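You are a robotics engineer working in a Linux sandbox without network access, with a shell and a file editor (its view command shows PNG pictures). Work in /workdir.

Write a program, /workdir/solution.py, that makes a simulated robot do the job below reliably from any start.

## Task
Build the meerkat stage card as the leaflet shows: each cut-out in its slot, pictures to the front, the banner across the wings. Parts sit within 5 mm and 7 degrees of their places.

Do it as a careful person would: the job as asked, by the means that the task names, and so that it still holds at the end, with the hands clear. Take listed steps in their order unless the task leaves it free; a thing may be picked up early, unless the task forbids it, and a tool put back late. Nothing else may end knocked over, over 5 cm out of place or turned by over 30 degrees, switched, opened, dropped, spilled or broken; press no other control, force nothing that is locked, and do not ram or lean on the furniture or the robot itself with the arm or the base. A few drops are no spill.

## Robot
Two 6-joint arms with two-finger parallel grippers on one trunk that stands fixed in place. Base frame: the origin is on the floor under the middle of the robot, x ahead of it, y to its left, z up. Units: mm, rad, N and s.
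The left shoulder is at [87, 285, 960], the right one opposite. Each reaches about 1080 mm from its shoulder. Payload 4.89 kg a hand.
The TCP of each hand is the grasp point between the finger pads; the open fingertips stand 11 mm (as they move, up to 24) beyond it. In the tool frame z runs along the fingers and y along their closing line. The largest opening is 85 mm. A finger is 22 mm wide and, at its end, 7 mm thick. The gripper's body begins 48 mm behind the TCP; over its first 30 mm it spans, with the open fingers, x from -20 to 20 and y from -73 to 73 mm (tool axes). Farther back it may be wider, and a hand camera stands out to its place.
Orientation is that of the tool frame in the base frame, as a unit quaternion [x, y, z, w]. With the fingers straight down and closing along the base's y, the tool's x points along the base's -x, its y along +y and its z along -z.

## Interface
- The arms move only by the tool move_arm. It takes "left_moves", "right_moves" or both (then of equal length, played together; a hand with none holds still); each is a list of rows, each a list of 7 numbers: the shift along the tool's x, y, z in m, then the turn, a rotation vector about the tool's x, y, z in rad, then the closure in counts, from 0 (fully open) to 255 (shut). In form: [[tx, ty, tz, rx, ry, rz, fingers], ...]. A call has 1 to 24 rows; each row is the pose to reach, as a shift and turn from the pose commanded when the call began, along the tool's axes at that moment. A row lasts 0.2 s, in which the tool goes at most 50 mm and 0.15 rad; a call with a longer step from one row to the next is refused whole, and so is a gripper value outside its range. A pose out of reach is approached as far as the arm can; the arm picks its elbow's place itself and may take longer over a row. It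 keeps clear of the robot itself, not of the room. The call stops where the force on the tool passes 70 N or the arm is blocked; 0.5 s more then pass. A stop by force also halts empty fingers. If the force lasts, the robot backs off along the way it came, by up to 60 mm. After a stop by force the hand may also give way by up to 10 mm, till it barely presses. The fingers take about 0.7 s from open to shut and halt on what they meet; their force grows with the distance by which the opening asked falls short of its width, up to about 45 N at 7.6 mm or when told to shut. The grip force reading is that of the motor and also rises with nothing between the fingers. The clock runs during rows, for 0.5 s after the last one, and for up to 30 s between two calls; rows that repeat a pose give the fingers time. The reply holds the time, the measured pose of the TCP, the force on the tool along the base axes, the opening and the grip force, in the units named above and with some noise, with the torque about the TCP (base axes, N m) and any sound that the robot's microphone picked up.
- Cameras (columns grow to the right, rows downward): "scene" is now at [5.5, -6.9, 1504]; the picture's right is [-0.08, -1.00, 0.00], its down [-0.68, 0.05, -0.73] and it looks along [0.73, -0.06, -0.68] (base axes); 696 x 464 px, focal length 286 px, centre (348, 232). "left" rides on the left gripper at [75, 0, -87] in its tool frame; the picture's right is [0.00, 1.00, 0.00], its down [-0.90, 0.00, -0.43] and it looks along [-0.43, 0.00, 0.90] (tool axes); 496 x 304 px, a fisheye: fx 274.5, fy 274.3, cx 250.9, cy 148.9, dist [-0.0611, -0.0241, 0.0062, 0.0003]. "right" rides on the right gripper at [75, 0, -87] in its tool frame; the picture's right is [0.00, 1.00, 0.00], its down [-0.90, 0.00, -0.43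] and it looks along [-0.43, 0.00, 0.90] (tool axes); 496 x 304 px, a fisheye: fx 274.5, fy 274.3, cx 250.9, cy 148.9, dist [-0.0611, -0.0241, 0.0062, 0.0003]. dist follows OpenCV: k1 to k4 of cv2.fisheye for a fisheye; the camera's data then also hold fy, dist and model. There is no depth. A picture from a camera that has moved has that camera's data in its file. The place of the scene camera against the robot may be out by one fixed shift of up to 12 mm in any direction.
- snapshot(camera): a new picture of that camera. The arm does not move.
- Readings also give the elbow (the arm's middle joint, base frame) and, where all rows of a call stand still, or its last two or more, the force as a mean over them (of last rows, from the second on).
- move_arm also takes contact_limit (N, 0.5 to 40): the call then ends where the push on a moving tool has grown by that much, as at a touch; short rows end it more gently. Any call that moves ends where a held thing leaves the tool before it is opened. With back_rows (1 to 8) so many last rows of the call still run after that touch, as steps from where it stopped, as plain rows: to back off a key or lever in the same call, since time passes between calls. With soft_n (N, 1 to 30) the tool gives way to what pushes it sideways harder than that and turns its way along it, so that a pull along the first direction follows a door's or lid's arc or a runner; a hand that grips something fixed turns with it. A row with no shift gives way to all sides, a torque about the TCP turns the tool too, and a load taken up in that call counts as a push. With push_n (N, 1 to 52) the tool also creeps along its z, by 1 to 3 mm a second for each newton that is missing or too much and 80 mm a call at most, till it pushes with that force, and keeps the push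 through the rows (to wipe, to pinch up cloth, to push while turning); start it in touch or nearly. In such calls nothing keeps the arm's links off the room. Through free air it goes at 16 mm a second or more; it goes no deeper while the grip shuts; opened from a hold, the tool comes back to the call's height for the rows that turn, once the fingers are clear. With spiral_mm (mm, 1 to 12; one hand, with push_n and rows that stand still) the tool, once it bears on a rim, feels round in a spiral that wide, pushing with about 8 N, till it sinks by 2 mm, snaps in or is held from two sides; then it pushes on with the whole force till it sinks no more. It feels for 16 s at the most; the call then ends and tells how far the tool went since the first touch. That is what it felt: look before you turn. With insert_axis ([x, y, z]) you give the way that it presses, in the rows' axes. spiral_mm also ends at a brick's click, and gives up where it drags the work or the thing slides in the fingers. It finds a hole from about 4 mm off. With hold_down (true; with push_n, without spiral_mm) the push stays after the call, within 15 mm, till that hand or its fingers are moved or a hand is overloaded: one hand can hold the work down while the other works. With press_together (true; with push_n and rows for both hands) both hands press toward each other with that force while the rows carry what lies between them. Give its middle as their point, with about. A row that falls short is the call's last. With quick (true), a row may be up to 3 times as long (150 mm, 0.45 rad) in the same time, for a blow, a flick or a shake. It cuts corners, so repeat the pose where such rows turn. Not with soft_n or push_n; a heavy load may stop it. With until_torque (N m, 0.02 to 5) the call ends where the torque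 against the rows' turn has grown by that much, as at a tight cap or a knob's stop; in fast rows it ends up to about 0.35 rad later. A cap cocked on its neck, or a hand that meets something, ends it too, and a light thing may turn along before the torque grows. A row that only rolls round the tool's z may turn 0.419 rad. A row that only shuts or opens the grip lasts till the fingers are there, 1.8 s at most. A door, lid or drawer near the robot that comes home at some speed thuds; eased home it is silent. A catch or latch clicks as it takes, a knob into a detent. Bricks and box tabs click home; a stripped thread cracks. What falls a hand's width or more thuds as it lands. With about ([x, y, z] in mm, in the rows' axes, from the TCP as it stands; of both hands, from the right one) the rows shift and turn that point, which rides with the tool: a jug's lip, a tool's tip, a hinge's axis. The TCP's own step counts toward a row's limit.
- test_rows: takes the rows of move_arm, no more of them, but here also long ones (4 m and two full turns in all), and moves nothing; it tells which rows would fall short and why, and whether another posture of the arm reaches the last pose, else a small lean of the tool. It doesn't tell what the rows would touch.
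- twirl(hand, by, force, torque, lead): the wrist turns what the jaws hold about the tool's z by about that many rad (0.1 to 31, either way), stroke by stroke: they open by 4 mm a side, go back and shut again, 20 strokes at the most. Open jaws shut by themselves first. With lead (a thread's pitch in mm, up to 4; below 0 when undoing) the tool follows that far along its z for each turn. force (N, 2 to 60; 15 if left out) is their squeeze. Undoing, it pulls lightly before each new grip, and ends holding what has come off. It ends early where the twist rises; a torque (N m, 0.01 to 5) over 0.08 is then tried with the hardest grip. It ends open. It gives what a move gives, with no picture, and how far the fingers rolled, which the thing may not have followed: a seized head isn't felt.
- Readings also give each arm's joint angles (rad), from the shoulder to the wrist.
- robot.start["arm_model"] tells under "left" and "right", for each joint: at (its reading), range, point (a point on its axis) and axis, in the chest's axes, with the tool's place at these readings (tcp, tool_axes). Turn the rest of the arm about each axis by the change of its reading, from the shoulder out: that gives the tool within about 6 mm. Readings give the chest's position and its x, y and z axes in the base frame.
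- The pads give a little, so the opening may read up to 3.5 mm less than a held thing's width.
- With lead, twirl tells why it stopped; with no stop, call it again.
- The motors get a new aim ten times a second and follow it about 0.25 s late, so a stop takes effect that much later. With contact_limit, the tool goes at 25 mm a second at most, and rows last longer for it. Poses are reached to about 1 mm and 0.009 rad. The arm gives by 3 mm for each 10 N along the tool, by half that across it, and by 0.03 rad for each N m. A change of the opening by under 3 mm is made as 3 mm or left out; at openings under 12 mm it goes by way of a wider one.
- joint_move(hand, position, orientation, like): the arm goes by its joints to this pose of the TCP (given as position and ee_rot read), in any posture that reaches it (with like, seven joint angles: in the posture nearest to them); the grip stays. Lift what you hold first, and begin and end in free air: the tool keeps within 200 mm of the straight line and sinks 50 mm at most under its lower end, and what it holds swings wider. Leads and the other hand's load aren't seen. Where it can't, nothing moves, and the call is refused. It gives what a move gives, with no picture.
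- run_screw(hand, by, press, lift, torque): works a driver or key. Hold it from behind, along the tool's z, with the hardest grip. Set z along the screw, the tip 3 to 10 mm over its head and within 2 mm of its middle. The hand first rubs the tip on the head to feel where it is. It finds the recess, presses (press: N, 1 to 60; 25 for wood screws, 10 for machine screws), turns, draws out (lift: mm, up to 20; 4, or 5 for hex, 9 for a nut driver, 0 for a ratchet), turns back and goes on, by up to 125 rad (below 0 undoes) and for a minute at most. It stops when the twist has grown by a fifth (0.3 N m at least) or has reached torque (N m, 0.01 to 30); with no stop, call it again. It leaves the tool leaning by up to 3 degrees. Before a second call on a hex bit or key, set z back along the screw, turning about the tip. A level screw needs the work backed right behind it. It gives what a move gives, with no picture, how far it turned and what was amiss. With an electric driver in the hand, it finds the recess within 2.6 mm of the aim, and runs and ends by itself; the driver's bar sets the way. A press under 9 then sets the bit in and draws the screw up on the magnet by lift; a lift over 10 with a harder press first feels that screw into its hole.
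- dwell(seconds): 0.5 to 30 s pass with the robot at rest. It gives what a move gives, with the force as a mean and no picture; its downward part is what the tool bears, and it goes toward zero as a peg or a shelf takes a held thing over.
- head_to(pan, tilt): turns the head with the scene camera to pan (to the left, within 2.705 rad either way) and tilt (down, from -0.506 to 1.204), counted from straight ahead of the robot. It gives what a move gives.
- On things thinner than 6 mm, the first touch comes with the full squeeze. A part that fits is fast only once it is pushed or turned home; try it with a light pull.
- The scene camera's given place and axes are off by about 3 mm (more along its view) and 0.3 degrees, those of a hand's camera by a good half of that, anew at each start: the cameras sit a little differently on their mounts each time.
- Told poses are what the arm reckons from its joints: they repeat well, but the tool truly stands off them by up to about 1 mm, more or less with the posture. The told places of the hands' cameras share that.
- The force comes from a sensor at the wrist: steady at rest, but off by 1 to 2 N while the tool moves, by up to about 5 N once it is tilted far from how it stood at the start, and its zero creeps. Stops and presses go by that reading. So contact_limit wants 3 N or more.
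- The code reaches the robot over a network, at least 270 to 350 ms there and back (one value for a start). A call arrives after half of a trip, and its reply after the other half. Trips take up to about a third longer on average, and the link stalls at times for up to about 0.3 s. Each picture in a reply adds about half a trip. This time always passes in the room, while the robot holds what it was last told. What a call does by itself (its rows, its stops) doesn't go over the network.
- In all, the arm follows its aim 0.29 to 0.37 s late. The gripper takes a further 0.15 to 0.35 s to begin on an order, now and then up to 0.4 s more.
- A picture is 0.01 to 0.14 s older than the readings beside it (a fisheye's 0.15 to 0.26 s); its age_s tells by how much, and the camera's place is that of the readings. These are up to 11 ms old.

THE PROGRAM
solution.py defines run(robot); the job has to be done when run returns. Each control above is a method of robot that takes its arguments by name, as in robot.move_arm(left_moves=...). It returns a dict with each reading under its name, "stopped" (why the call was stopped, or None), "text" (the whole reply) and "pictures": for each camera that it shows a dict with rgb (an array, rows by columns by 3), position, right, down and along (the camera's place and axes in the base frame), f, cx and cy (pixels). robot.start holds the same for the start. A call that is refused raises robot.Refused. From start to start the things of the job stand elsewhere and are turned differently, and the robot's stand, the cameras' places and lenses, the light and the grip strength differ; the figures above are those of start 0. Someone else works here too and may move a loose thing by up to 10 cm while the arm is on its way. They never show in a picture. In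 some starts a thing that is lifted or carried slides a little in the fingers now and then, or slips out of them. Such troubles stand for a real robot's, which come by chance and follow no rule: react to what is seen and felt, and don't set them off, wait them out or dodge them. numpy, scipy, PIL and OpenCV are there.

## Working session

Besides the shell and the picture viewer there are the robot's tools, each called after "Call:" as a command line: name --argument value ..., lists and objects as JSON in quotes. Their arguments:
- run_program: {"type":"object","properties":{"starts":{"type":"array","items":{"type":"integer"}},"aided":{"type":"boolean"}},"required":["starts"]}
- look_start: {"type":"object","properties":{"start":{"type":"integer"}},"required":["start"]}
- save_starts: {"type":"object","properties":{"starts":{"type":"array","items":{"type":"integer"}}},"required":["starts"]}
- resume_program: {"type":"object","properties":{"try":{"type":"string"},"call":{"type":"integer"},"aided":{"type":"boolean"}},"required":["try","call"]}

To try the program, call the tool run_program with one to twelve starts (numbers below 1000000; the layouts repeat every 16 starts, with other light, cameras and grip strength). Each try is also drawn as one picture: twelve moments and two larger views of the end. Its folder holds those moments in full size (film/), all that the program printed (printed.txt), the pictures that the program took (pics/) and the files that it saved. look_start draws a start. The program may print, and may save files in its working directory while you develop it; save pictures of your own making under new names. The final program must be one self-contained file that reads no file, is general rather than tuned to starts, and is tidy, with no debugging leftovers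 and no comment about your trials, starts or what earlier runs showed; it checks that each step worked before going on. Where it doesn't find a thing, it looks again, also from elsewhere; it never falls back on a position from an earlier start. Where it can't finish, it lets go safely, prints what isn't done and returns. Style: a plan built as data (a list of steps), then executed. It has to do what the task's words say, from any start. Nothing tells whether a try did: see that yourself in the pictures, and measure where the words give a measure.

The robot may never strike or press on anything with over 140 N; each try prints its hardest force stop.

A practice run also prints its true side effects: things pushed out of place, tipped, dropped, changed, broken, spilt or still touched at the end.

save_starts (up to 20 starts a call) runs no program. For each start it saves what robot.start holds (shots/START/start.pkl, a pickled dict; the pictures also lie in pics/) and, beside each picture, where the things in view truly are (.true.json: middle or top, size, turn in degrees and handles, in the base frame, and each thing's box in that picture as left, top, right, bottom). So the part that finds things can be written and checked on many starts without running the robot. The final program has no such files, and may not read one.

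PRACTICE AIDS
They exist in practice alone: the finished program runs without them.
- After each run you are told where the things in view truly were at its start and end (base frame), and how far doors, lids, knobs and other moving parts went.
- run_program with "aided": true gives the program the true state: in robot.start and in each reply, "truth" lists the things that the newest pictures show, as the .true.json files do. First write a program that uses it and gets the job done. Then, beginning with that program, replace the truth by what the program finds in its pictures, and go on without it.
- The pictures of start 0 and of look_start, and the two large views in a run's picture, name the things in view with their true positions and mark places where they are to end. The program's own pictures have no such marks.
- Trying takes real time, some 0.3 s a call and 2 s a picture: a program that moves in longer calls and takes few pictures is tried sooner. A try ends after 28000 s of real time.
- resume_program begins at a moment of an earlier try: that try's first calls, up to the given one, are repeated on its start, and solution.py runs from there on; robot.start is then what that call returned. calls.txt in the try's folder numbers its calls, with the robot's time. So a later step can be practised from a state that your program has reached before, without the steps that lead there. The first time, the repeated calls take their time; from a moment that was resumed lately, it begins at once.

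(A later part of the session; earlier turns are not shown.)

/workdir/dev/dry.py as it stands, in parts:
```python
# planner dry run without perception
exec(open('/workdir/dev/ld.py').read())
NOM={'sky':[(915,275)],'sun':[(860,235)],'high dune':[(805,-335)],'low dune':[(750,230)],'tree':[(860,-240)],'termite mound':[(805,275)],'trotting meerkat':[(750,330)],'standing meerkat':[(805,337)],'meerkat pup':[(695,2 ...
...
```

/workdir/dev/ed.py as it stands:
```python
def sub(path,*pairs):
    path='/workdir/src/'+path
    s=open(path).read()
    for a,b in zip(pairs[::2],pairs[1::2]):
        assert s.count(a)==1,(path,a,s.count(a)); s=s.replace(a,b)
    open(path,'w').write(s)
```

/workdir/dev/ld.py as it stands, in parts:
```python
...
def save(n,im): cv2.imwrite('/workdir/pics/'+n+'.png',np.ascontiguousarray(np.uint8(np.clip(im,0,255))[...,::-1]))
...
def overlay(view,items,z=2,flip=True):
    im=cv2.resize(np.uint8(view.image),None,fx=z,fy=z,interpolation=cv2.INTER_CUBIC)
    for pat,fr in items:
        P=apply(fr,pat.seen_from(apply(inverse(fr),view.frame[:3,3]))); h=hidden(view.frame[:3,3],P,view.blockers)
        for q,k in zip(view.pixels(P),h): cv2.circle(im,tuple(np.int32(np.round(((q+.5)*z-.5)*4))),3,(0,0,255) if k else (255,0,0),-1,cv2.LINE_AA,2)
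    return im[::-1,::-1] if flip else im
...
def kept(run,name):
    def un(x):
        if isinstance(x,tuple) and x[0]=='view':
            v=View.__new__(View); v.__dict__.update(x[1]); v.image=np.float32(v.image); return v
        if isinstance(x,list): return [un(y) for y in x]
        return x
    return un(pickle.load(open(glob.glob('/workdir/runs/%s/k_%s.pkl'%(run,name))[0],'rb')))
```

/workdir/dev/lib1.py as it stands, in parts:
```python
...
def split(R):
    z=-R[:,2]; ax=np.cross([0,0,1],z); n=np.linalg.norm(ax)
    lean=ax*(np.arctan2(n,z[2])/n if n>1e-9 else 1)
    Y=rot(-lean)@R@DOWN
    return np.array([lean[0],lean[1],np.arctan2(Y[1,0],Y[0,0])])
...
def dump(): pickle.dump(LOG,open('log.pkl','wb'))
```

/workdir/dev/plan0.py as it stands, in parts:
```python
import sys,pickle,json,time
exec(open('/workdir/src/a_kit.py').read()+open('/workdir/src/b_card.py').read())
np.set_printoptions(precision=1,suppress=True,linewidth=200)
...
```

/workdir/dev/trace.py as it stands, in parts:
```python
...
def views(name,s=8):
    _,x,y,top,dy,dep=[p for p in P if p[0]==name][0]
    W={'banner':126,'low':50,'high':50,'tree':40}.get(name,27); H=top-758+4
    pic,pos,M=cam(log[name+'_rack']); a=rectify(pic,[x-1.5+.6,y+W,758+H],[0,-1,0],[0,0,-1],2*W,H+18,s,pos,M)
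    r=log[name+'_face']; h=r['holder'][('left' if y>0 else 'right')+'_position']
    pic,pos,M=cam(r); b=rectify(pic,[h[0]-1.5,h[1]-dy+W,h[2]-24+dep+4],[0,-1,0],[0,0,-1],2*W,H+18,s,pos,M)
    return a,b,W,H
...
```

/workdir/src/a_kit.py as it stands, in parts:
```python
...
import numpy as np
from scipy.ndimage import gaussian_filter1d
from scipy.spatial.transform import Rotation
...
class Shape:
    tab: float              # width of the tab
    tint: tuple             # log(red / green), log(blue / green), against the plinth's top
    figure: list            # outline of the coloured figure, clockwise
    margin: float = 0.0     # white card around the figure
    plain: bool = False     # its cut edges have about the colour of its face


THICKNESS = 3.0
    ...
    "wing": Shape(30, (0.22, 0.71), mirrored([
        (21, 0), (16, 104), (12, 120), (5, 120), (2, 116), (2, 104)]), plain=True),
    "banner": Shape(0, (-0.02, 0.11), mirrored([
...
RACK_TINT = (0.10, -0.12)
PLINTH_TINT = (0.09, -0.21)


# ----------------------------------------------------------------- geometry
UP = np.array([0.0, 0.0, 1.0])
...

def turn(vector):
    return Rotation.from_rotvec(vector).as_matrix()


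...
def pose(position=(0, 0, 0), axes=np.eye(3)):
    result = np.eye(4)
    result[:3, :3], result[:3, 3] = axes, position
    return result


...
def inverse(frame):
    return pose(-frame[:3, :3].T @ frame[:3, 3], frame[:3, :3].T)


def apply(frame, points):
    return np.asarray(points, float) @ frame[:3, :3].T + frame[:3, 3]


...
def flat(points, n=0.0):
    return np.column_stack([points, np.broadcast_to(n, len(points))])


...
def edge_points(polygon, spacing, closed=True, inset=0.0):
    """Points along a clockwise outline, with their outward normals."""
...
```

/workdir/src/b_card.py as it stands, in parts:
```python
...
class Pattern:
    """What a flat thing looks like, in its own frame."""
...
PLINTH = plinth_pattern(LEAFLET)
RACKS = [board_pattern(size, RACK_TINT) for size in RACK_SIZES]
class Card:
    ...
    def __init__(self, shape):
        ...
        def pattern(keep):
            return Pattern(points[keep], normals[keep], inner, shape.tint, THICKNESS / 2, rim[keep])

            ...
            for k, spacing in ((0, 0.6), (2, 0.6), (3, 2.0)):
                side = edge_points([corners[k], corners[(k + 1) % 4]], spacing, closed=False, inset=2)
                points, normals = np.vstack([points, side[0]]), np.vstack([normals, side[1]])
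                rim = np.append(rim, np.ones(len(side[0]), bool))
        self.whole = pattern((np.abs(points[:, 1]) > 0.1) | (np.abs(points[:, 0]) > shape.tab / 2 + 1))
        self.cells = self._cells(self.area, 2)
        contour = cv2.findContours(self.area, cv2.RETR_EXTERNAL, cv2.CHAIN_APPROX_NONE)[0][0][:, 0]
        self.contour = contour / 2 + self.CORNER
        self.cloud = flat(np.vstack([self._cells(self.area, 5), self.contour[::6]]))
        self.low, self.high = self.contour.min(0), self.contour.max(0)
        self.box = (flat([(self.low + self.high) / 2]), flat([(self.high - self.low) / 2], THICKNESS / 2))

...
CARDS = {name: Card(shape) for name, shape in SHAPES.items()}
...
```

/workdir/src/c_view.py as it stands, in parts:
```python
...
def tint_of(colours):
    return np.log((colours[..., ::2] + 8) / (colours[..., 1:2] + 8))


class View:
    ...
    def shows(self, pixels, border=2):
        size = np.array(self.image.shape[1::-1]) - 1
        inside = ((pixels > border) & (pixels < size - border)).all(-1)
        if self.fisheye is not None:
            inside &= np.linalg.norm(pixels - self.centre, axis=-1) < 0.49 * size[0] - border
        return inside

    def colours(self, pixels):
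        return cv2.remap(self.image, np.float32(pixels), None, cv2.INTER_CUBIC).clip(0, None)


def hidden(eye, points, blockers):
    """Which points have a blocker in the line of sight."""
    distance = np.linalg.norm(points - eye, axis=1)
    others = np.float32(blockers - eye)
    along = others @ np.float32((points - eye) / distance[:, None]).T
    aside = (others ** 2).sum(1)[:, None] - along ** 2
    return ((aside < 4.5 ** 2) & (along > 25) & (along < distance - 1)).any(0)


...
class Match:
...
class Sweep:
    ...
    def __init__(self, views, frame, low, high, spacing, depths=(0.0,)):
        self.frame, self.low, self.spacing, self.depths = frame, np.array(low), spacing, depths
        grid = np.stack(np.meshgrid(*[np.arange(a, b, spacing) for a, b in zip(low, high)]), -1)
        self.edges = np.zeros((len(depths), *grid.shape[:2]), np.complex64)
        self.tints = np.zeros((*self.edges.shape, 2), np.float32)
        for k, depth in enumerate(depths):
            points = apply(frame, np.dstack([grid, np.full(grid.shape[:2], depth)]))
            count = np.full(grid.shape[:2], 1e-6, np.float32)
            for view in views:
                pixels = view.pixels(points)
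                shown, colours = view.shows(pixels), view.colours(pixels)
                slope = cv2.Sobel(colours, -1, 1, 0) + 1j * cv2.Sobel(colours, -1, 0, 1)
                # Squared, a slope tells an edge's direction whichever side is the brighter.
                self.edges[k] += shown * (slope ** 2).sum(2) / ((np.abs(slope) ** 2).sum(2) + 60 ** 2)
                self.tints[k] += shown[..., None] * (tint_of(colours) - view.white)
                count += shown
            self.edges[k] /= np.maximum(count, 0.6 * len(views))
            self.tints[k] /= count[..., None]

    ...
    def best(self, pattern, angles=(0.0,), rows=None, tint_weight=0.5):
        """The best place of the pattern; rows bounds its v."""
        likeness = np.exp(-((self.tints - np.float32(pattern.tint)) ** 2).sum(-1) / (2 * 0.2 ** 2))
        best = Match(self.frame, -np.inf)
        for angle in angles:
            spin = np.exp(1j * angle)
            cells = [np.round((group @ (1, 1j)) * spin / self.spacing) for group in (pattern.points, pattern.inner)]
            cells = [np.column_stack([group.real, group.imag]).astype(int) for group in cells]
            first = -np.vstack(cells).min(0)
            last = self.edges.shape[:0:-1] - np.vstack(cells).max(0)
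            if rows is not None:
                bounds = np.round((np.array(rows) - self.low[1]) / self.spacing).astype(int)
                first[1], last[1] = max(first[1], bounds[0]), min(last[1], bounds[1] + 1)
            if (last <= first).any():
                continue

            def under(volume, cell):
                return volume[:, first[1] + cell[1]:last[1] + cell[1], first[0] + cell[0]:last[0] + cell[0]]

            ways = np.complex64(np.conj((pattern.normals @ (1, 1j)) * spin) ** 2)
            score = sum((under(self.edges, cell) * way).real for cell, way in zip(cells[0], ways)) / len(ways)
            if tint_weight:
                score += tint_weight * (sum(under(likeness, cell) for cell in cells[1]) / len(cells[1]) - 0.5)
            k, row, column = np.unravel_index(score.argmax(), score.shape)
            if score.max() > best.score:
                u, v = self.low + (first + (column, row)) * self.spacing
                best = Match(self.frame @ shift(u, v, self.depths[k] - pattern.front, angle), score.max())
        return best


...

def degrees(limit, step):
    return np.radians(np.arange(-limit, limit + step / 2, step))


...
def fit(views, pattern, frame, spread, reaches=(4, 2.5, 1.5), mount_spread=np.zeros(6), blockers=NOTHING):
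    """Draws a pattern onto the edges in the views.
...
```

Call:
run_program --starts '[24,25,27,29,30,37]' --aided true

```text
start 24: the program ran to its end; ended at 747 s after 322 calls; force stops 0; side effects: none; picture: runs/016_start24/film.png
truly, at the start (base frame, mm): sky panel middle [915.0, 275.0, 807.0], turned -90.0 degrees; sun cut-out middle [860.0, 235.0, 800.0], turned -90.0 degrees; high dune cut-out middle [805.0, -335.0, 777.0], turned -90.0 degrees; low dune cut-out middle [750.0, 230.0, 772.0], turned -90.0 degrees; tree cut-out middle [860.0, -240.0, 793.0], turned -90.0 degrees; termite mound cut-out middle [805.0, 275.0, 781.0], turned -90.0 degrees; trotting meerkat cut-out middle [750.0, 330.0, 777.0], turned -90.0 degrees; standing meerkat cut-out middle [805.0, 337.0, 790.0], turned -90.0 degrees; meerkat pup cut-out middle [695.0, 213.0, 771.0], turned -90.0 degrees; grass cut-out middle [695.0, 335.0, 762.0], turned -90.0 degrees; grass cut-out middle [805.0, -225.0, 762.0], turned -90.0 degrees; boulder cut-out middle [695.0, 275.0, 762.0], turned -90.0 degrees; aloe cut-out middle [805.0, 213.0, 768.0], turned -90.0 degrees; purple wing middle [860.0, 335.0, 811.0], turned -90.0 degrees; purple wing middle [860.0, -350.0, 811.0], turned -90.0 degrees; greeting banner middle [750.0, -295.0, 763.0], turned -90.0 degrees
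truly, at the end (base frame, mm): sky panel middle [898.0, 0.0, 807.0], turned -90.0 degrees; sun cut-out middle [870.0, -48.0, 800.0], turned -90.0 degrees; high dune cut-out middle [779.0, -308.0, 772.0], turned -89.0 degrees; low dune cut-out middle [842.0, -48.0, 772.0], turned -90.0 degrees; tree cut-out middle [770.0, -13.0, 759.0], turned -90.0 degrees; termite mound cut-out middle [814.0, -68.0, 781.0], turned -90.0 degrees; trotting meerkat cut-out middle [786.0, 56.0, 777.0], turned -90.0 degrees; standing meerkat cut-out middle [815.0, 72.0, 779.0], turned -79.0 degrees; meerkat pup cut-out middle [786.0, -46.0, 771.0], turned -90.0 degrees; grass cut-out middle [722.0, 305.0, 759.0], turned -90.0 degrees; grass cut-out middle [756.0, -70.0, 762.0], turned -90.0 degrees; boulder cut-out middle [756.0, 24.0, 762.0], turned -90.0 degrees; aloe cut-out middle [805.0, 212.0, 768.0], turned -90.0 degrees; purple wing middle [756.0, 109.0, 811.0], turned 0.0 degrees; purple wing middle [788.0, -273.0, 777.0], turned -101.0 degrees; greeting banner middle [750.0, -295.0, 763.0], turned -90.0 degrees

start 25: the program ran to its end; ended at 861 s after 361 calls; force stops 0; side effects: none; picture: runs/016_start25/film.png
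truly, at the start (base frame, mm): sky panel middle [965.0, 275.0, 807.0], turned -90.0 degrees; sun cut-out middle [910.0, 235.0, 800.0], turned -90.0 degrees; high dune cut-out middle [855.0, -335.0, 777.0], turned -90.0 degrees; low dune cut-out middle [800.0, 230.0, 772.0], turned -90.0 degrees; tree cut-out middle [910.0, -240.0, 793.0], turned -90.0 degrees; termite mound cut-out middle [855.0, 275.0, 781.0], turned -90.0 degrees; trotting meerkat cut-out middle [800.0, 330.0, 777.0], turned -90.0 degrees; standing meerkat cut-out middle [855.0, 337.0, 790.0], turned -90.0 degrees; meerkat pup cut-out middle [745.0, 213.0, 771.0], turned -90.0 degrees; grass cut-out middle [745.0, 335.0, 762.0], turned -90.0 degrees; grass cut-out middle [855.0, -225.0, 762.0], turned -90.0 degrees; boulder cut-out middle [745.0, 275.0, 762.0], turned -90.0 degrees; aloe cut-out middle [855.0, 213.0, 768.0], turned -90.0 degrees; purple wing middle [910.0, 335.0, 811.0], turned -90.0 degrees; purple wing middle [910.0, -350.0, 811.0], turned -90.0 degrees; greeting banner middle [800.0, -295.0, 763.0], turned -90.0 degrees
truly, at the end (base frame, mm): sky panel middle [950.0, 0.0, 807.0], turned -90.0 degrees; sun cut-out middle [921.0, -80.0, 776.0], turned -89.0 degrees; high dune cut-out middle [892.0, 48.0, 777.0], turned -90.0 degrees; low dune cut-out middle [892.0, -48.0, 772.0], turned -90.0 degrees; tree cut-out middle [864.0, 58.0, 793.0], turned -90.0 degrees; termite mound cut-out middle [862.0, 141.0, 780.0], turned -90.0 degrees; trotting meerkat cut-out middle [837.0, 55.0, 777.0], turned -90.0 degrees; standing meerkat cut-out middle [836.0, 0.0, 790.0], turned -90.0 degrees; meerkat pup cut-out middle [740.0, 91.0, 741.0], turned -174.0 degrees; grass cut-out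 middle [806.0, 70.0, 762.0], turned -90.0 degrees; grass cut-out middle [806.0, -71.0, 762.0], turned -89.0 degrees; boulder cut-out middle [806.0, 23.0, 762.0], turned -89.0 degrees; aloe cut-out middle [822.0, 46.0, 778.0], turned -96.0 degrees; purple wing middle [830.0, 101.0, 774.0], turned 4.0 degrees; purple wing middle [806.0, -108.0, 811.0], turned -180.0 degrees; greeting banner middle [806.0, 1.0, 829.0], turned -90.0 degrees

start 27: the program ran to its end; ended at 229 s after 91 calls; force stops 0; side effects: stage dune is still touched; picture: runs/016_start27/film.png
truly, at the start (base frame, mm): sky panel middle [965.0, 325.0, 807.0], turned -90.0 degrees; sun cut-out middle [910.0, 285.0, 800.0], turned -90.0 degrees; high dune cut-out middle [855.0, -285.0, 777.0], turned -90.0 degrees; low dune cut-out middle [800.0, 280.0, 772.0], turned -90.0 degrees; tree cut-out middle [910.0, -190.0, 793.0], turned -90.0 degrees; termite mound cut-out middle [855.0, 325.0, 781.0], turned -90.0 degrees; trotting meerkat cut-out middle [800.0, 380.0, 777.0], turned -90.0 degrees; standing meerkat cut-out middle [855.0, 387.0, 790.0], turned -90.0 degrees; meerkat pup cut-out middle [745.0, 263.0, 771.0], turned -90.0 degrees; grass cut-out middle [745.0, 385.0, 762.0], turned -90.0 degrees; grass cut-out middle [855.0, -175.0, 762.0], turned -90.0 degrees; boulder cut-out middle [745.0, 325.0, 762.0], turned -90.0 degrees; aloe cut-out middle [855.0, 263.0, 768.0], turned -90.0 degrees; purple wing middle [910.0, 385.0, 811.0], turned -90.0 degrees; purple wing middle [910.0, -300.0, 811.0], turned -90.0 degrees; greeting banner middle [800.0, -245.0, 763.0], turned -90.0 degrees
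truly, at the end (base frame, mm): sky panel middle [948.0, 50.0, 807.0], turned -90.0 degrees; sun cut-out middle [920.0, 3.0, 800.0], turned -90.0 degrees; high dune cut-out middle [554.0, -452.0, 1021.0], turned 0.0 degrees; low dune cut-out middle [800.0, 280.0, 772.0], turned -90.0 degrees; tree cut-out middle [910.0, -190.0, 793.0], turned -90.0 degrees; termite mound cut-out middle [855.0, 325.0, 781.0], turned -90.0 degrees; trotting meerkat cut-out middle [800.0, 380.0, 777.0], turned -90.0 degrees; standing meerkat cut-out middle [855.0, 387.0, 790.0], turned -90.0 degrees; meerkat pup cut-out middle [745.0, 263.0, 771.0], turned -90.0 degrees; grass cut-out middle [745.0, 385.0, 762.0], turned -90.0 degrees; grass cut-out middle [855.0, -175.0, 762.0], turned -90.0 degrees; boulder cut-out middle [745.0, 325.0, 762.0], turned -90.0 degrees; aloe cut-out middle [855.0, 263.0, 768.0], turned -90.0 degrees; purple wing middle [910.0, 385.0, 811.0], turned -90.0 degrees; purple wing middle [910.0, -300.0, 811.0], turned -90.0 degrees; greeting banner middle [800.0, -245.0, 763.0], turned -90.0 degrees

start 29: the program ran to its end; ended at 834 s after 365 calls; force stops 0; side effects: stage wing1 is still touched; picture: runs/016_start29/film.png
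truly, at the start (base frame, mm): sky panel middle [965.0, 225.0, 807.0], turned -90.0 degrees; sun cut-out middle [910.0, 185.0, 800.0], turned -90.0 degrees; high dune cut-out middle [855.0, -385.0, 777.0], turned -90.0 degrees; low dune cut-out middle [800.0, 180.0, 772.0], turned -90.0 degrees; tree cut-out middle [910.0, -290.0, 793.0], turned -90.0 degrees; termite mound cut-out middle [855.0, 225.0, 781.0], turned -90.0 degrees; trotting meerkat cut-out middle [800.0, 280.0, 777.0], turned -90.0 degrees; standing meerkat cut-out middle [855.0, 287.0, 790.0], turned -90.0 degrees; meerkat pup cut-out middle [745.0, 163.0, 771.0], turned -90.0 degrees; grass cut-out middle [745.0, 285.0, 762.0], turned -90.0 degrees; grass cut-out middle [855.0, -275.0, 762.0], turned -90.0 degrees; boulder cut-out middle [745.0, 225.0, 762.0], turned -90.0 degrees; aloe cut-out middle [855.0, 163.0, 768.0], turned -90.0 degrees; purple wing middle [910.0, 285.0, 811.0], turned -90.0 degrees; purple wing middle [910.0, -400.0, 811.0], turned -90.0 degrees; greeting banner middle [800.0, -345.0, 763.0], turned -90.0 degrees
truly, at the end (base frame, mm): sky panel middle [985.0, 201.0, 759.0], turned -90.0 degrees; sun cut-out middle [920.0, -98.0, 800.0], turned -90.0 degrees; high dune cut-out middle [892.0, -2.0, 777.0], turned -90.0 degrees; low dune cut-out middle [850.0, 108.0, 759.0], turned -145.0 degrees; tree cut-out middle [864.0, 7.0, 793.0], turned -90.0 degrees; termite mound cut-out middle [864.0, -118.0, 781.0], turned -90.0 degrees; trotting meerkat cut-out middle [824.0, 164.0, 759.0], turned -178.0 degrees; standing meerkat cut-out middle [836.0, -50.0, 790.0], turned -90.0 degrees; meerkat pup cut-out middle [836.0, -96.0, 771.0], turned -90.0 degrees; grass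 cut-out middle [806.0, 20.0, 762.0], turned -90.0 degrees; grass cut-out middle [797.0, -165.0, 759.0], turned -90.0 degrees; boulder cut-out middle [769.0, 213.0, 759.0], turned -90.0 degrees; aloe cut-out middle [806.0, -72.0, 768.0], turned -90.0 degrees; purple wing middle [910.0, 285.0, 811.0], turned -90.0 degrees; purple wing middle [560.0, -450.0, 981.0], turned -180.0 degrees; greeting banner middle [800.0, -345.0, 763.0], turned -90.0 degrees

start 30: the program ran to its end; ended at 668 s after 300 calls; force stops 0; side effects: stage sentry is still touched; picture: runs/016_start30/film.png
truly, at the start (base frame, mm): sky panel middle [915.0, 275.0, 807.0], turned -90.0 degrees; sun cut-out middle [860.0, 235.0, 800.0], turned -90.0 degrees; high dune cut-out middle [805.0, -335.0, 777.0], turned -90.0 degrees; low dune cut-out middle [750.0, 230.0, 772.0], turned -90.0 degrees; tree cut-out middle [860.0, -240.0, 793.0], turned -90.0 degrees; termite mound cut-out middle [805.0, 275.0, 781.0], turned -90.0 degrees; trotting meerkat cut-out middle [750.0, 330.0, 777.0], turned -90.0 degrees; standing meerkat cut-out middle [805.0, 337.0, 790.0], turned -90.0 degrees; meerkat pup cut-out middle [695.0, 213.0, 771.0], turned -90.0 degrees; grass cut-out middle [695.0, 335.0, 762.0], turned -90.0 degrees; grass cut-out middle [805.0, -225.0, 762.0], turned -90.0 degrees; boulder cut-out middle [695.0, 275.0, 762.0], turned -90.0 degrees; aloe cut-out middle [805.0, 213.0, 768.0], turned -90.0 degrees; purple wing middle [860.0, 335.0, 811.0], turned -90.0 degrees; purple wing middle [860.0, -350.0, 811.0], turned -90.0 degrees; greeting banner middle [750.0, -295.0, 763.0], turned -90.0 degrees
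truly, at the end (base frame, mm): sky panel middle [898.0, 0.0, 807.0], turned -90.0 degrees; sun cut-out middle [864.0, 35.0, 776.0], turned -91.0 degrees; high dune cut-out middle [842.0, 48.0, 777.0], turned -90.0 degrees; low dune cut-out middle [842.0, -48.0, 772.0], turned -90.0 degrees; tree cut-out middle [814.0, 57.0, 793.0], turned -90.0 degrees; termite mound cut-out middle [802.0, 262.0, 759.0], turned -134.0 degrees; trotting meerkat cut-out middle [786.0, 56.0, 777.0], turned -90.0 degrees; standing meerkat cut-out middle [560.0, 450.0, 1000.0], turned -180.0 degrees; meerkat pup cut-out middle [795.0, 7.0, 759.0], turned -90.0 degrees; grass cut-out middle [695.0, 335.0, 762.0], turned -90.0 degrees; grass cut-out middle [805.0, -225.0, 762.0], turned -90.0 degrees; boulder cut-out middle [695.0, 275.0, 762.0], turned -90.0 degrees; aloe cut-out middle [805.0, 212.0, 768.0], turned -90.0 degrees; purple wing middle [860.0, 335.0, 811.0], turned -90.0 degrees; purple wing middle [860.0, -350.0, 811.0], turned -90.0 degrees; greeting banner middle [750.0, -295.0, 763.0], turned -90.0 degrees

start 37: the program ran to its end; ended at 430 s after 194 calls; force stops 0; side effects: stage tree is still touched; picture: runs/016_start37/film.png
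truly, at the start (base frame, mm): sky panel middle [915.0, 325.0, 807.0], turned -90.0 degrees; sun cut-out middle [860.0, 285.0, 800.0], turned -90.0 degrees; high dune cut-out middle [805.0, -285.0, 777.0], turned -90.0 degrees; low dune cut-out middle [750.0, 280.0, 772.0], turned -90.0 degrees; tree cut-out middle [860.0, -190.0, 793.0], turned -90.0 degrees; termite mound cut-out middle [805.0, 325.0, 781.0], turned -90.0 degrees; trotting meerkat cut-out middle [750.0, 380.0, 777.0], turned -90.0 degrees; standing meerkat cut-out middle [805.0, 387.0, 790.0], turned -90.0 degrees; meerkat pup cut-out middle [695.0, 263.0, 771.0], turned -90.0 degrees; grass cut-out middle [695.0, 385.0, 762.0], turned -90.0 degrees; grass cut-out middle [805.0, -175.0, 762.0], turned -90.0 degrees; boulder cut-out middle [695.0, 325.0, 762.0], turned -90.0 degrees; aloe cut-out middle [805.0, 263.0, 768.0], turned -90.0 degrees; purple wing middle [860.0, 385.0, 811.0], turned -90.0 degrees; purple wing middle [860.0, -300.0, 811.0], turned -90.0 degrees; greeting banner middle [750.0, -245.0, 763.0], turned -90.0 degrees
truly, at the end (base frame, mm): sky panel middle [898.0, 50.0, 807.0], turned -90.0 degrees; sun cut-out middle [859.0, 216.0, 775.0], turned -90.0 degrees; high dune cut-out middle [842.0, 98.0, 777.0], turned -90.0 degrees; low dune cut-out middle [750.0, 280.0, 772.0], turned -90.0 degrees; tree cut-out middle [574.0, -450.0, 1000.0], turned 0.0 degrees; termite mound cut-out middle [819.0, 95.0, 759.0], turned -161.0 degrees; trotting meerkat cut-out middle [750.0, 380.0, 777.0], turned -90.0 degrees; standing meerkat cut-out middle [805.0, 387.0, 790.0], turned -90.0 degrees; meerkat pup cut-out middle [695.0, 263.0, 771.0], turned -90.0 degrees; grass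 cut-out middle [695.0, 385.0, 762.0], turned -90.0 degrees; grass cut-out middle [805.0, -175.0, 762.0], turned -90.0 degrees; boulder cut-out middle [695.0, 325.0, 762.0], turned -90.0 degrees; aloe cut-out middle [805.0, 263.0, 768.0], turned -90.0 degrees; purple wing middle [860.0, 385.0, 811.0], turned -90.0 degrees; purple wing middle [860.0, -300.0, 811.0], turned -90.0 degrees; greeting banner middle [750.0, -245.0, 763.0], turned -90.0 degrees
```

```bash
cd /workdir && grep -h TROUBLE runs/016*/dev.txt | cut -c1-150; python3 - <<'E'
exec(open('/workdir/dev/ld.py').read())
ims=[]
for f in sorted(glob.glob('runs/016*/k_drop*.pkl')):
    run=f.split('/')[1]; views,k,lost,pl,racks,parts,tr=kept(run,f.split('/k_')[1][:-4])
    im=np.ascontiguousarray(np.uint8(views[0].image)[::-1,::-1][60:280,90:410])
    cv2.putText(im,run[9:]+' '+parts[k][0],(3,14),0,0.5,(255,0,0),2); ims.append(im)
print(len(ims))
while len(ims)%6: ims.append(ims[0]*0)
save('a',np.vstack([np.hstack(ims[i:i+6]) for i in range(0,len(ims),6)]))
E
```

```text
[227 554s] TROUBLE the aloe slipped out of the fingers
[308 742s] TROUBLE the fingers missed the banner
[73 173s] TROUBLE the left arm did not get through: it fell short
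[347 851s] TROUBLE the banner doesn't stand in its place
[87 215s] TROUBLE the right hand has no free way
[290 721s] TROUBLE the wing slipped out of the fingers
[350 824s] TROUBLE the wing doesn't go into its slot
[289 657s] TROUBLE the standing meerkat doesn't go into its slot
[106 260s] TROUBLE the low dune slipped out of the fingers
[185 420s] TROUBLE the tree doesn't go into its slot
19
```

View /workdir/pics/a.png

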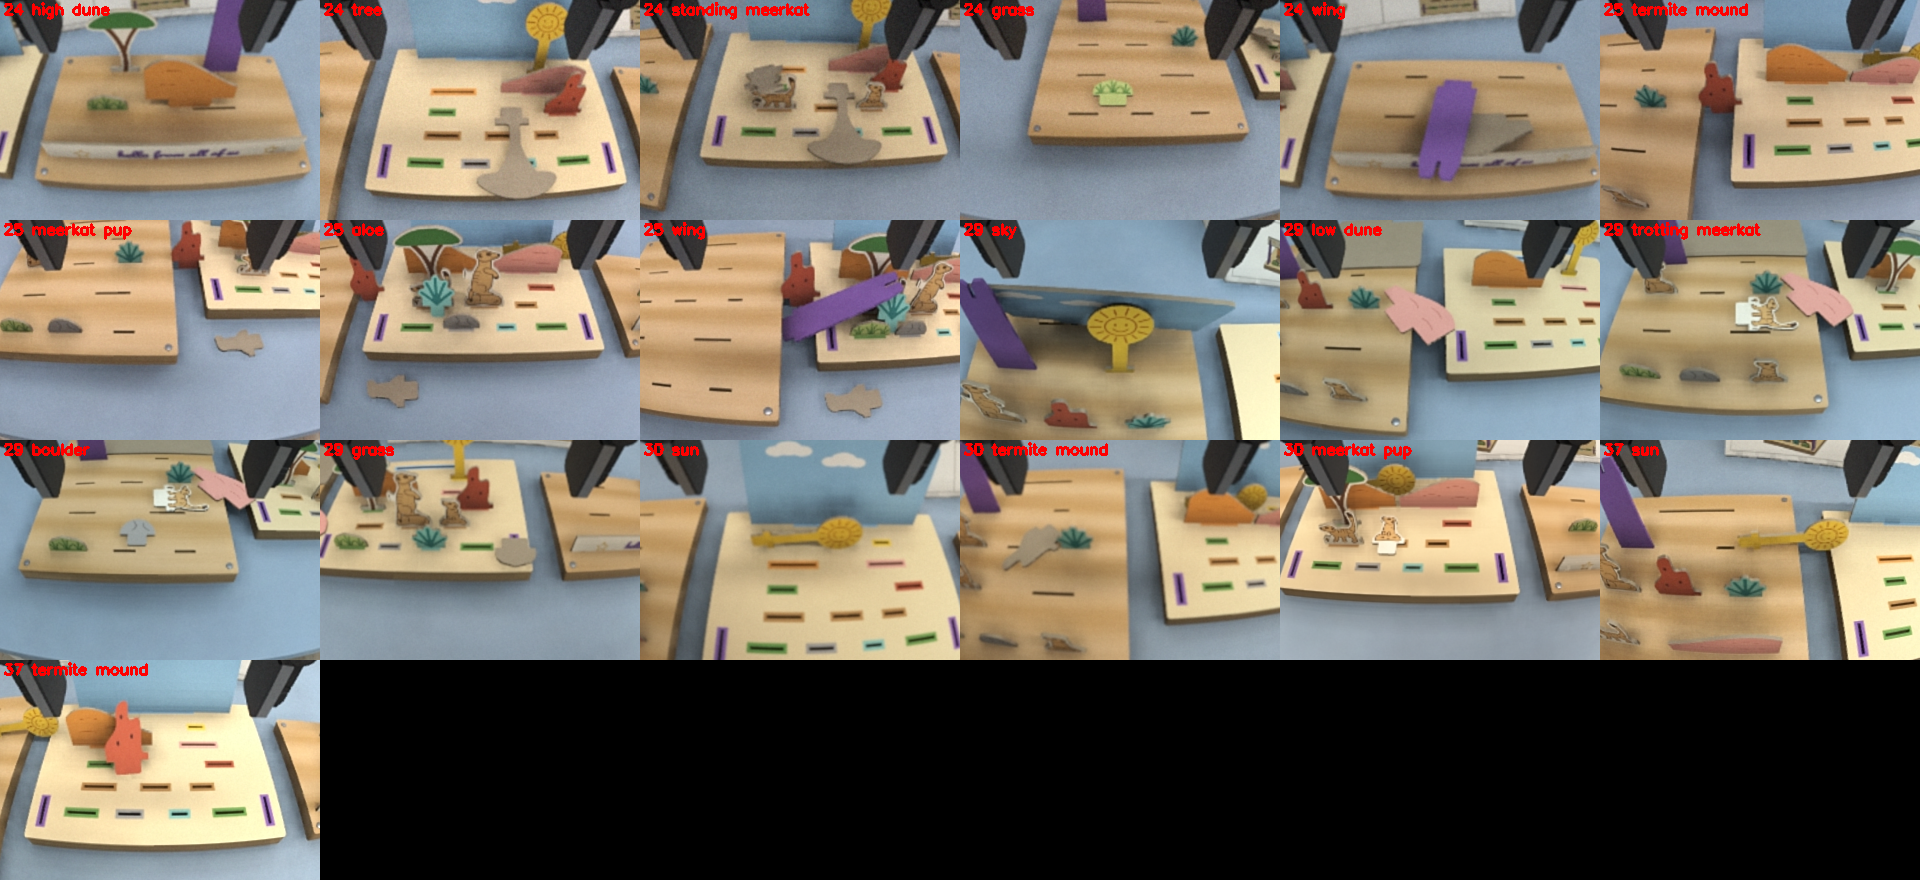

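```bash
cd /workdir && python3 - <<'E'
exec(open('dev/ed.py').read())
sub('a_kit.py','''PLINTH_TINT = (0.09, -0.21)
''','''PLINTH_TINT = (0.09, -0.21)
BACK_TINT = (0.0, 0.05)     # of bare card
''','''    plain: bool = False     # its cut edges have about the colour of its face
''','''    plain: bool = False     # its cut edges have about the colour of its face
    two_faced: bool = False  # its back looks like its face
''','''(2, 116), (2, 104)]), plain=True),''','''(2, 116), (2, 104)]), plain=True, two_faced=True),''')
sub('b_card.py','''        self.cloud = flat(''','''        corners = cv2.approxPolyDP(np.float32(self.contour[::-1]), 0.6, True)[:, 0]
        points, normals = edge_points(corners, max(1.5, cv2.arcLength(corners, True) / 130))
        self.outline = Pattern(points, normals, inner, shape.tint if shape.two_faced else BACK_TINT,
                               THICKNESS / 2, True)
        self.cloud = flat(''')
sub('c_view.py','''def hidden(eye, points, blockers):''','''    def unexplained(self, known):
        """A mask of the pixels that show none of the known points."""
        mask = np.float32(self.shows(np.dstack(np.indices(self.image.shape[:2])[::-1])))
        points = np.vstack([known, self.blockers])
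        radii = 3.5 * self.focal[0] / np.linalg.norm(points - self.frame[:3, 3], axis=1)
        for pixel, radius in zip(np.round(self.pixels(points)), radii):
            cv2.circle(mask, (int(pixel[0]), int(pixel[1])), int(min(radius, 30) + 0.5), 0, -1)
        return mask


def edges_in(colours):
    """Squared, a slope tells an edge's direction whichever side is the brighter."""
    slope = cv2.Sobel(colours, -1, 1, 0) + 1j * cv2.Sobel(colours, -1, 0, 1)
    return (slope ** 2).sum(2) / ((np.abs(slope) ** 2).sum(2) + 60 ** 2)


def likeness(tints, tint):
    return np.exp(-((tints - np.float32(tint)) ** 2).sum(-1) / (2 * 0.2 ** 2))


def hidden(eye, points, blockers):''','''        return cv2.remap(self.image, np.float32(pixels), None, cv2.INTER_CUBIC).clip(0, None)


''','''        return cv2.remap(self.image, np.float32(pixels), None, cv2.INTER_CUBIC).clip(0, None)

''','''                slope = cv2.Sobel(colours, -1, 1, 0) + 1j * cv2.Sobel(colours, -1, 0, 1)
                # Squared, a slope tells an edge's direction whichever side is the brighter.
                self.edges[k] += shown * (slope ** 2).sum(2) / ((np.abs(slope) ** 2).sum(2) + 60 ** 2)
''','''                self.edges[k] += shown * edges_in(colours)
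''','''        likeness = np.exp(-((self.tints - np.float32(pattern.tint)) ** 2).sum(-1) / (2 * 0.2 ** 2))
''','''        alike = likeness(self.tints, pattern.tint)
''','under(likeness, cell)','under(alike, cell)','''def degrees(limit, step):''','''class Space:
    """The unexplained edges of several views, gathered in a box, to find a card in any pose."""
    SPACING = 2.0

    def __init__(self, views, low, high, known):
        self.low = np.array(low)
        axes = [np.arange(a, b, self.SPACING, np.float32) for a, b in zip(low, high)]
        grid = np.stack(np.meshgrid(*axes, indexing="ij"), -1)
        self.size, self.points = grid.shape[:3], grid.reshape(-1, 3)
        self.edges = np.zeros((len(self.points), 3, 3), np.float32)     # d @ edges @ d: support for a tangent d
        count = np.zeros(len(self.points), np.float32)
        for view in views:
            mask, edges = view.unexplained(known), edges_in(view.image)
            maps = np.dstack([gaussian_filter(part * mask, 1.0) for part in (edges.real, edges.imag)] + [mask])
            pixels = np.float32(view.pixels(self.points)).reshape(self.size[0], -1, 2)
            real, imaginary, shown = cv2.remap(maps, pixels, None, cv2.INTER_LINEAR).reshape(-1, 3).T
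            active = np.hypot(real, imaginary) > 0.03
            rays = unit(self.points[active] - view.frame[:3, 3])
            right = unit(np.cross(view.frame[:3, 1], rays))
            across = np.complex64((right + 1j * np.cross(rays, right)) * np.sqrt(real - 1j * imaginary)[active, None])
            self.edges[active] -= (across[:, :, None] * across[:, None]).real
            count += shown
        self.edges /= (0.5 * count + 0.5 * len(views))[:, None, None]

    def _support(self, points, tangents, turns, places):
        cells = np.rint((points @ turns.transpose(0, 2, 1) + places[:, None] - self.low) / self.SPACING).astype(int)
        edges = self.edges[np.ravel_multi_index(np.moveaxis(cells, -1, 0), self.size, mode="clip")]
        ways = np.float32(tangents @ turns.transpose(0, 2, 1))
        inside = ((cells >= 0) & (cells < self.size)).all(-1)
        return (np.einsum("npi,npij,npj->np", ways, edges, ways) * inside).mean(1)

    def guesses(self, pattern):
        """Lays the pattern against strong edges at random, and shakes the best tries into place."""
        random = np.random.default_rng(0)
        points, tangents = flat(pattern.points), np.cross(UP, flat(pattern.normals))
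        strong = np.argsort(-(self.edges ** 2).sum((1, 2)))[:20000]
        strengths, directions = np.linalg.eigh(self.edges[strong])
        weights = np.float64(strengths[:, 2].clip(1e-3)) ** 5
        seeds, own = random.choice(len(strong), 150000, p=weights / weights.sum()), random.choice(len(points), 150000)
        along = directions[seeds, :, 2] * random.choice((-1, 1), (len(seeds), 1))
        face = unit(np.cross(along, random.normal(size=along.shape)))
        turns = (along[:, :, None] * tangents[own, None] + face[:, :, None] * UP
                 + np.cross(along, face)[:, :, None] * flat(pattern.normals)[own, None])
        middle = points.mean(0)
        places = self.points[strong[seeds]] - np.einsum("nij,nj->ni", turns, points[own] - middle)
        points, radius = points - middle, np.linalg.norm(points - middle, axis=1).mean()
        scores = np.concatenate([self._support(points[::4], tangents[::4], turns[k:k + 10000], places[k:k + 10000])
                                 for k in range(0, len(seeds), 10000)])
        for count, size in zip(np.geomspace(1500, 40, 24).astype(int), np.geomspace(3, 0.5, 24)):
            best = np.argsort(-scores)[:count]
            turns, places = np.repeat(turns[best], 8, 0), np.repeat(places[best], 8, 0)
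            noise = random.normal(0, size, (len(places), 6)) * (np.arange(len(places)) % 8 > 0)[:, None]
            turns, places = turn(noise[:, :3] / radius) @ turns, places + 0.7 * noise[:, 3:]
            scores = self._support(points[::2], tangents[::2], turns, places)
            best = scores.reshape(-1, 8).argmax(1) + 8 * np.arange(count)
            turns, places, scores = turns[best], places[best], scores[best]
        return [Match(pose(places[k] - turns[k] @ middle, turns[k]), scores[k]) for k in np.argsort(-scores)]


def degrees(limit, step):''')
sub('a_kit.py','import gaussian_filter1d','import gaussian_filter, gaussian_filter1d','''def turn(vector):''','''def unit(vectors):
    return vectors / np.linalg.norm(vectors, axis=-1, keepdims=True)


def turn(vector):''')
E
cat > dev/t8.py <<'E'
exec(open('/workdir/dev/ld.py').read())
ims=[]; out={}
for f in sorted(glob.glob('runs/016*/k_drop*.pkl')):
    run=f.split('/')[1]; views,k,lost,pl,racks,parts,tr=kept(run,f.split('/k_')[1][:-4])
    name=parts[k][0]; card=CARDS[name]; t=time.time()
    known=np.vstack([apply(fr,CARDS[n].cloud) for n,fr,su in parts if fr is not None]+[apply(pl,flat(PLINTH.points))]+[apply(r,flat(p.points)) for r,p in zip(racks,RACKS)])
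    R=75+np.abs(card.contour).max()*0.7
    c=lost[:3,3]; sp=Space(views,(c[0]-R,c[1]-R,pl[2,3]-22),(c[0]+R,c[1]+R,pl[2,3]+np.ptp(card.contour[:,1])+25),known); t1=time.time()
    g=sp.guesses(card.outline); t2=time.time()
    cl=np.vstack([apply(fr,CARDS[n].cloud) for n,fr,su in parts if fr is not None])
    m,_=fit(views,card.outline,g[0].frame,(3,3,3,80,80,80),(3,2,1.5),blockers=cl)
    near=sum(np.linalg.norm(apply(x.frame,(0,20,0))-apply(g[0].frame,(0,20,0)))<4 for x in g)
    tints=[]
    for v in views:
        P=apply(m.frame,flat(card.outline.inner)); h=hidden(v.frame[:3,3],P,np.vstack([cl,v.blockers])); side=unit(apply(inverse(m.frame),v.frame[:3,3]))[2]
        if (~h).sum()>8 and abs(side)>0.35: tints.append(np.r_[np.sign(side),tint_of(np.median(v.colours(v.pixels(P[~h])[None])[0],0))-v.white])
    print(run[9:],name,'%.2f %d fit %.2f'%(g[0].score,near,m.score),'mid',apply(m.frame,card.box[0][0]).round(),'n',m.frame[:3,2],'t %.0f %.0f'%(t1-t,t2-t1),card.shape.tint,np.array(tints)[:3].ravel())
    out[f]=m.frame
    row=[]
    for v in (views[0],views[3]):
        im=overlay(v,[(card.outline,m.frame)],1.5,flip=False); q=np.int32(np.clip(v.pixels(apply(m.frame,card.box[0][0]))*1.5,(100,100),(644,356)))
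        row.append(im[q[1]-100:q[1]+100,q[0]-100:q[0]+100][::-1,::-1])
    ims.append(np.hstack(row))
while len(ims)%4: ims.append(ims[0]*0)
save('a',np.vstack([np.hstack(ims[i:i+4]) for i in range(0,len(ims),4)]))
pickle.dump(out,open('dev/drops.pkl','wb'))
E
python3 dev/t8.py
```

```text
24 high dune 0.28 14 fit 0.59 mid [ 808. -309.  789.] n [-1.   -0.01  0.05] t 1 1 (0.34, -0.43) [ 1.    0.34 -0.47]
24 tree 0.38 40 fit 0.78 mid [770. -13. 762.] n [-0.01 -0.02 -1.  ] t 2 2 (-0.4, -0.33) [-1.   -0.01  0.07 -1.   -0.02  0.07 -1.   -0.02  0.08]
24 standing meerkat 0.23 9 fit 0.55 mid [723. 156. 748.] n [-0.01 -0.91 -0.41] t 2 2 (0.18, -0.19) [-1.   -0.2   0.21  1.    0.12  0.02]
24 grass 0.42 15 fit 0.88 mid [722. 305. 761.] n [-0.01 -0.01  1.  ] t 1 1 (-0.17, -0.3) [ 1.   -0.22 -0.25  1.   -0.21 -0.24  1.   -0.21 -0.24]
24 wing 0.49 5 fit 0.94 mid [ 788. -273.  778.] n [0.25 0.05 0.97] t 4 2 (0.22, 0.71) [1.   0.21 0.7  1.   0.21 0.69 1.   0.22 0.69]
25 termite mound 0.26 10 fit 0.34 mid [802.  49. 753.] n [ 0.99 -0.    0.1 ] t 1 2 (0.61, -0.08) [ 1.   -0.05  0.02  1.   -0.07  0.06]
25 meerkat pup 0.29 10 fit 0.34 mid [802. 226. 754.] n [ 0.96 -0.    0.27] t 1 1 (0.18, -0.19) [-1.    0.1  -0.08]
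25 aloe 0.23 3 fit 0.60 mid [812.  69. 755.] n [0.92 0.04 0.38] t 1 1 (-0.49, 0.1) [ 1.    0.02 -0.04  1.    0.01 -0.05]
25 wing 0.32 1 fit 0.69 mid [830. 101. 776.] n [-0.07  0.49  0.87] t 4 2 (0.22, 0.71) [1.   0.22 0.7  1.   0.21 0.7  1.   0.21 0.71]
29 sky 0.25 5 fit 0.64 mid [935. 205. 814.] n [ 0.86 -0.08  0.5 ] t 3 2 (-0.3, 0.36) [ 1.   -0.02  0.09  1.   -0.03  0.08]
29 low dune 0.51 38 fit 0.93 mid [849. 108. 761.] n [-0.01  0.01  1.  ] t 1 2 (0.3, 0.08) [1.   0.22 0.14 1.   0.22 0.14 1.   0.23 0.14]
29 trotting meerkat 0.47 35 fit 0.78 mid [823. 164. 760.] n [-0.02 -0.03  1.  ] t 1 2 (0.18, -0.19) [ 1.    0.1  -0.12  1.    0.1  -0.13  1.    0.12 -0.14]
29 boulder 0.49 31 fit 0.94 mid [768. 213. 762.] n [-0.04 -0.01  1.  ] t 1 1 (-0.02, 0.13) [ 1.   -0.08  0.18  1.   -0.08  0.19  1.   -0.08  0.19]
29 grass 0.36 39 fit 0.82 mid [ 797. -159.  759.] n [-0.08  0.08  0.99] t 1 1 (-0.17, -0.3) [ 1.   -0.01  0.07  1.   -0.01  0.06  1.   -0.01  0.07]
30 sun 0.44 40 fit 0.75 mid [861.  34. 776.] n [ 1.   -0.03 -0.07] t 2 2 (0.13, -0.78) [-1.    0.15 -0.75 -1.    0.14 -0.7 ]
30 termite mound 0.34 35 fit 0.57 mid [908. 258. 764.] n [0.83 0.01 0.56] t 2 2 (0.61, -0.08) []
30 meerkat pup 0.42 40 fit 0.81 mid [796.   5. 759.] n [ 0.04 -0.05  1.  ] t 1 1 (0.18, -0.19) [ 1.    0.12 -0.15  1.    0.12 -0.17  1.    0.12 -0.16]
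37 sun 0.39 4 fit 0.72 mid [857. 218. 775.] n [ 1.   -0.01 -0.06] t 3 2 (0.13, -0.78) [-1.    0.12 -0.73]
37 termite mound 0.36 4 fit 0.85 mid [826.  81. 785.] n [-0.68 -0.08  0.72] t 1 2 (0.61, -0.08) [ 1.    0.57 -0.05  1.    0.58 -0.05  1.    0.59 -0.05]
```

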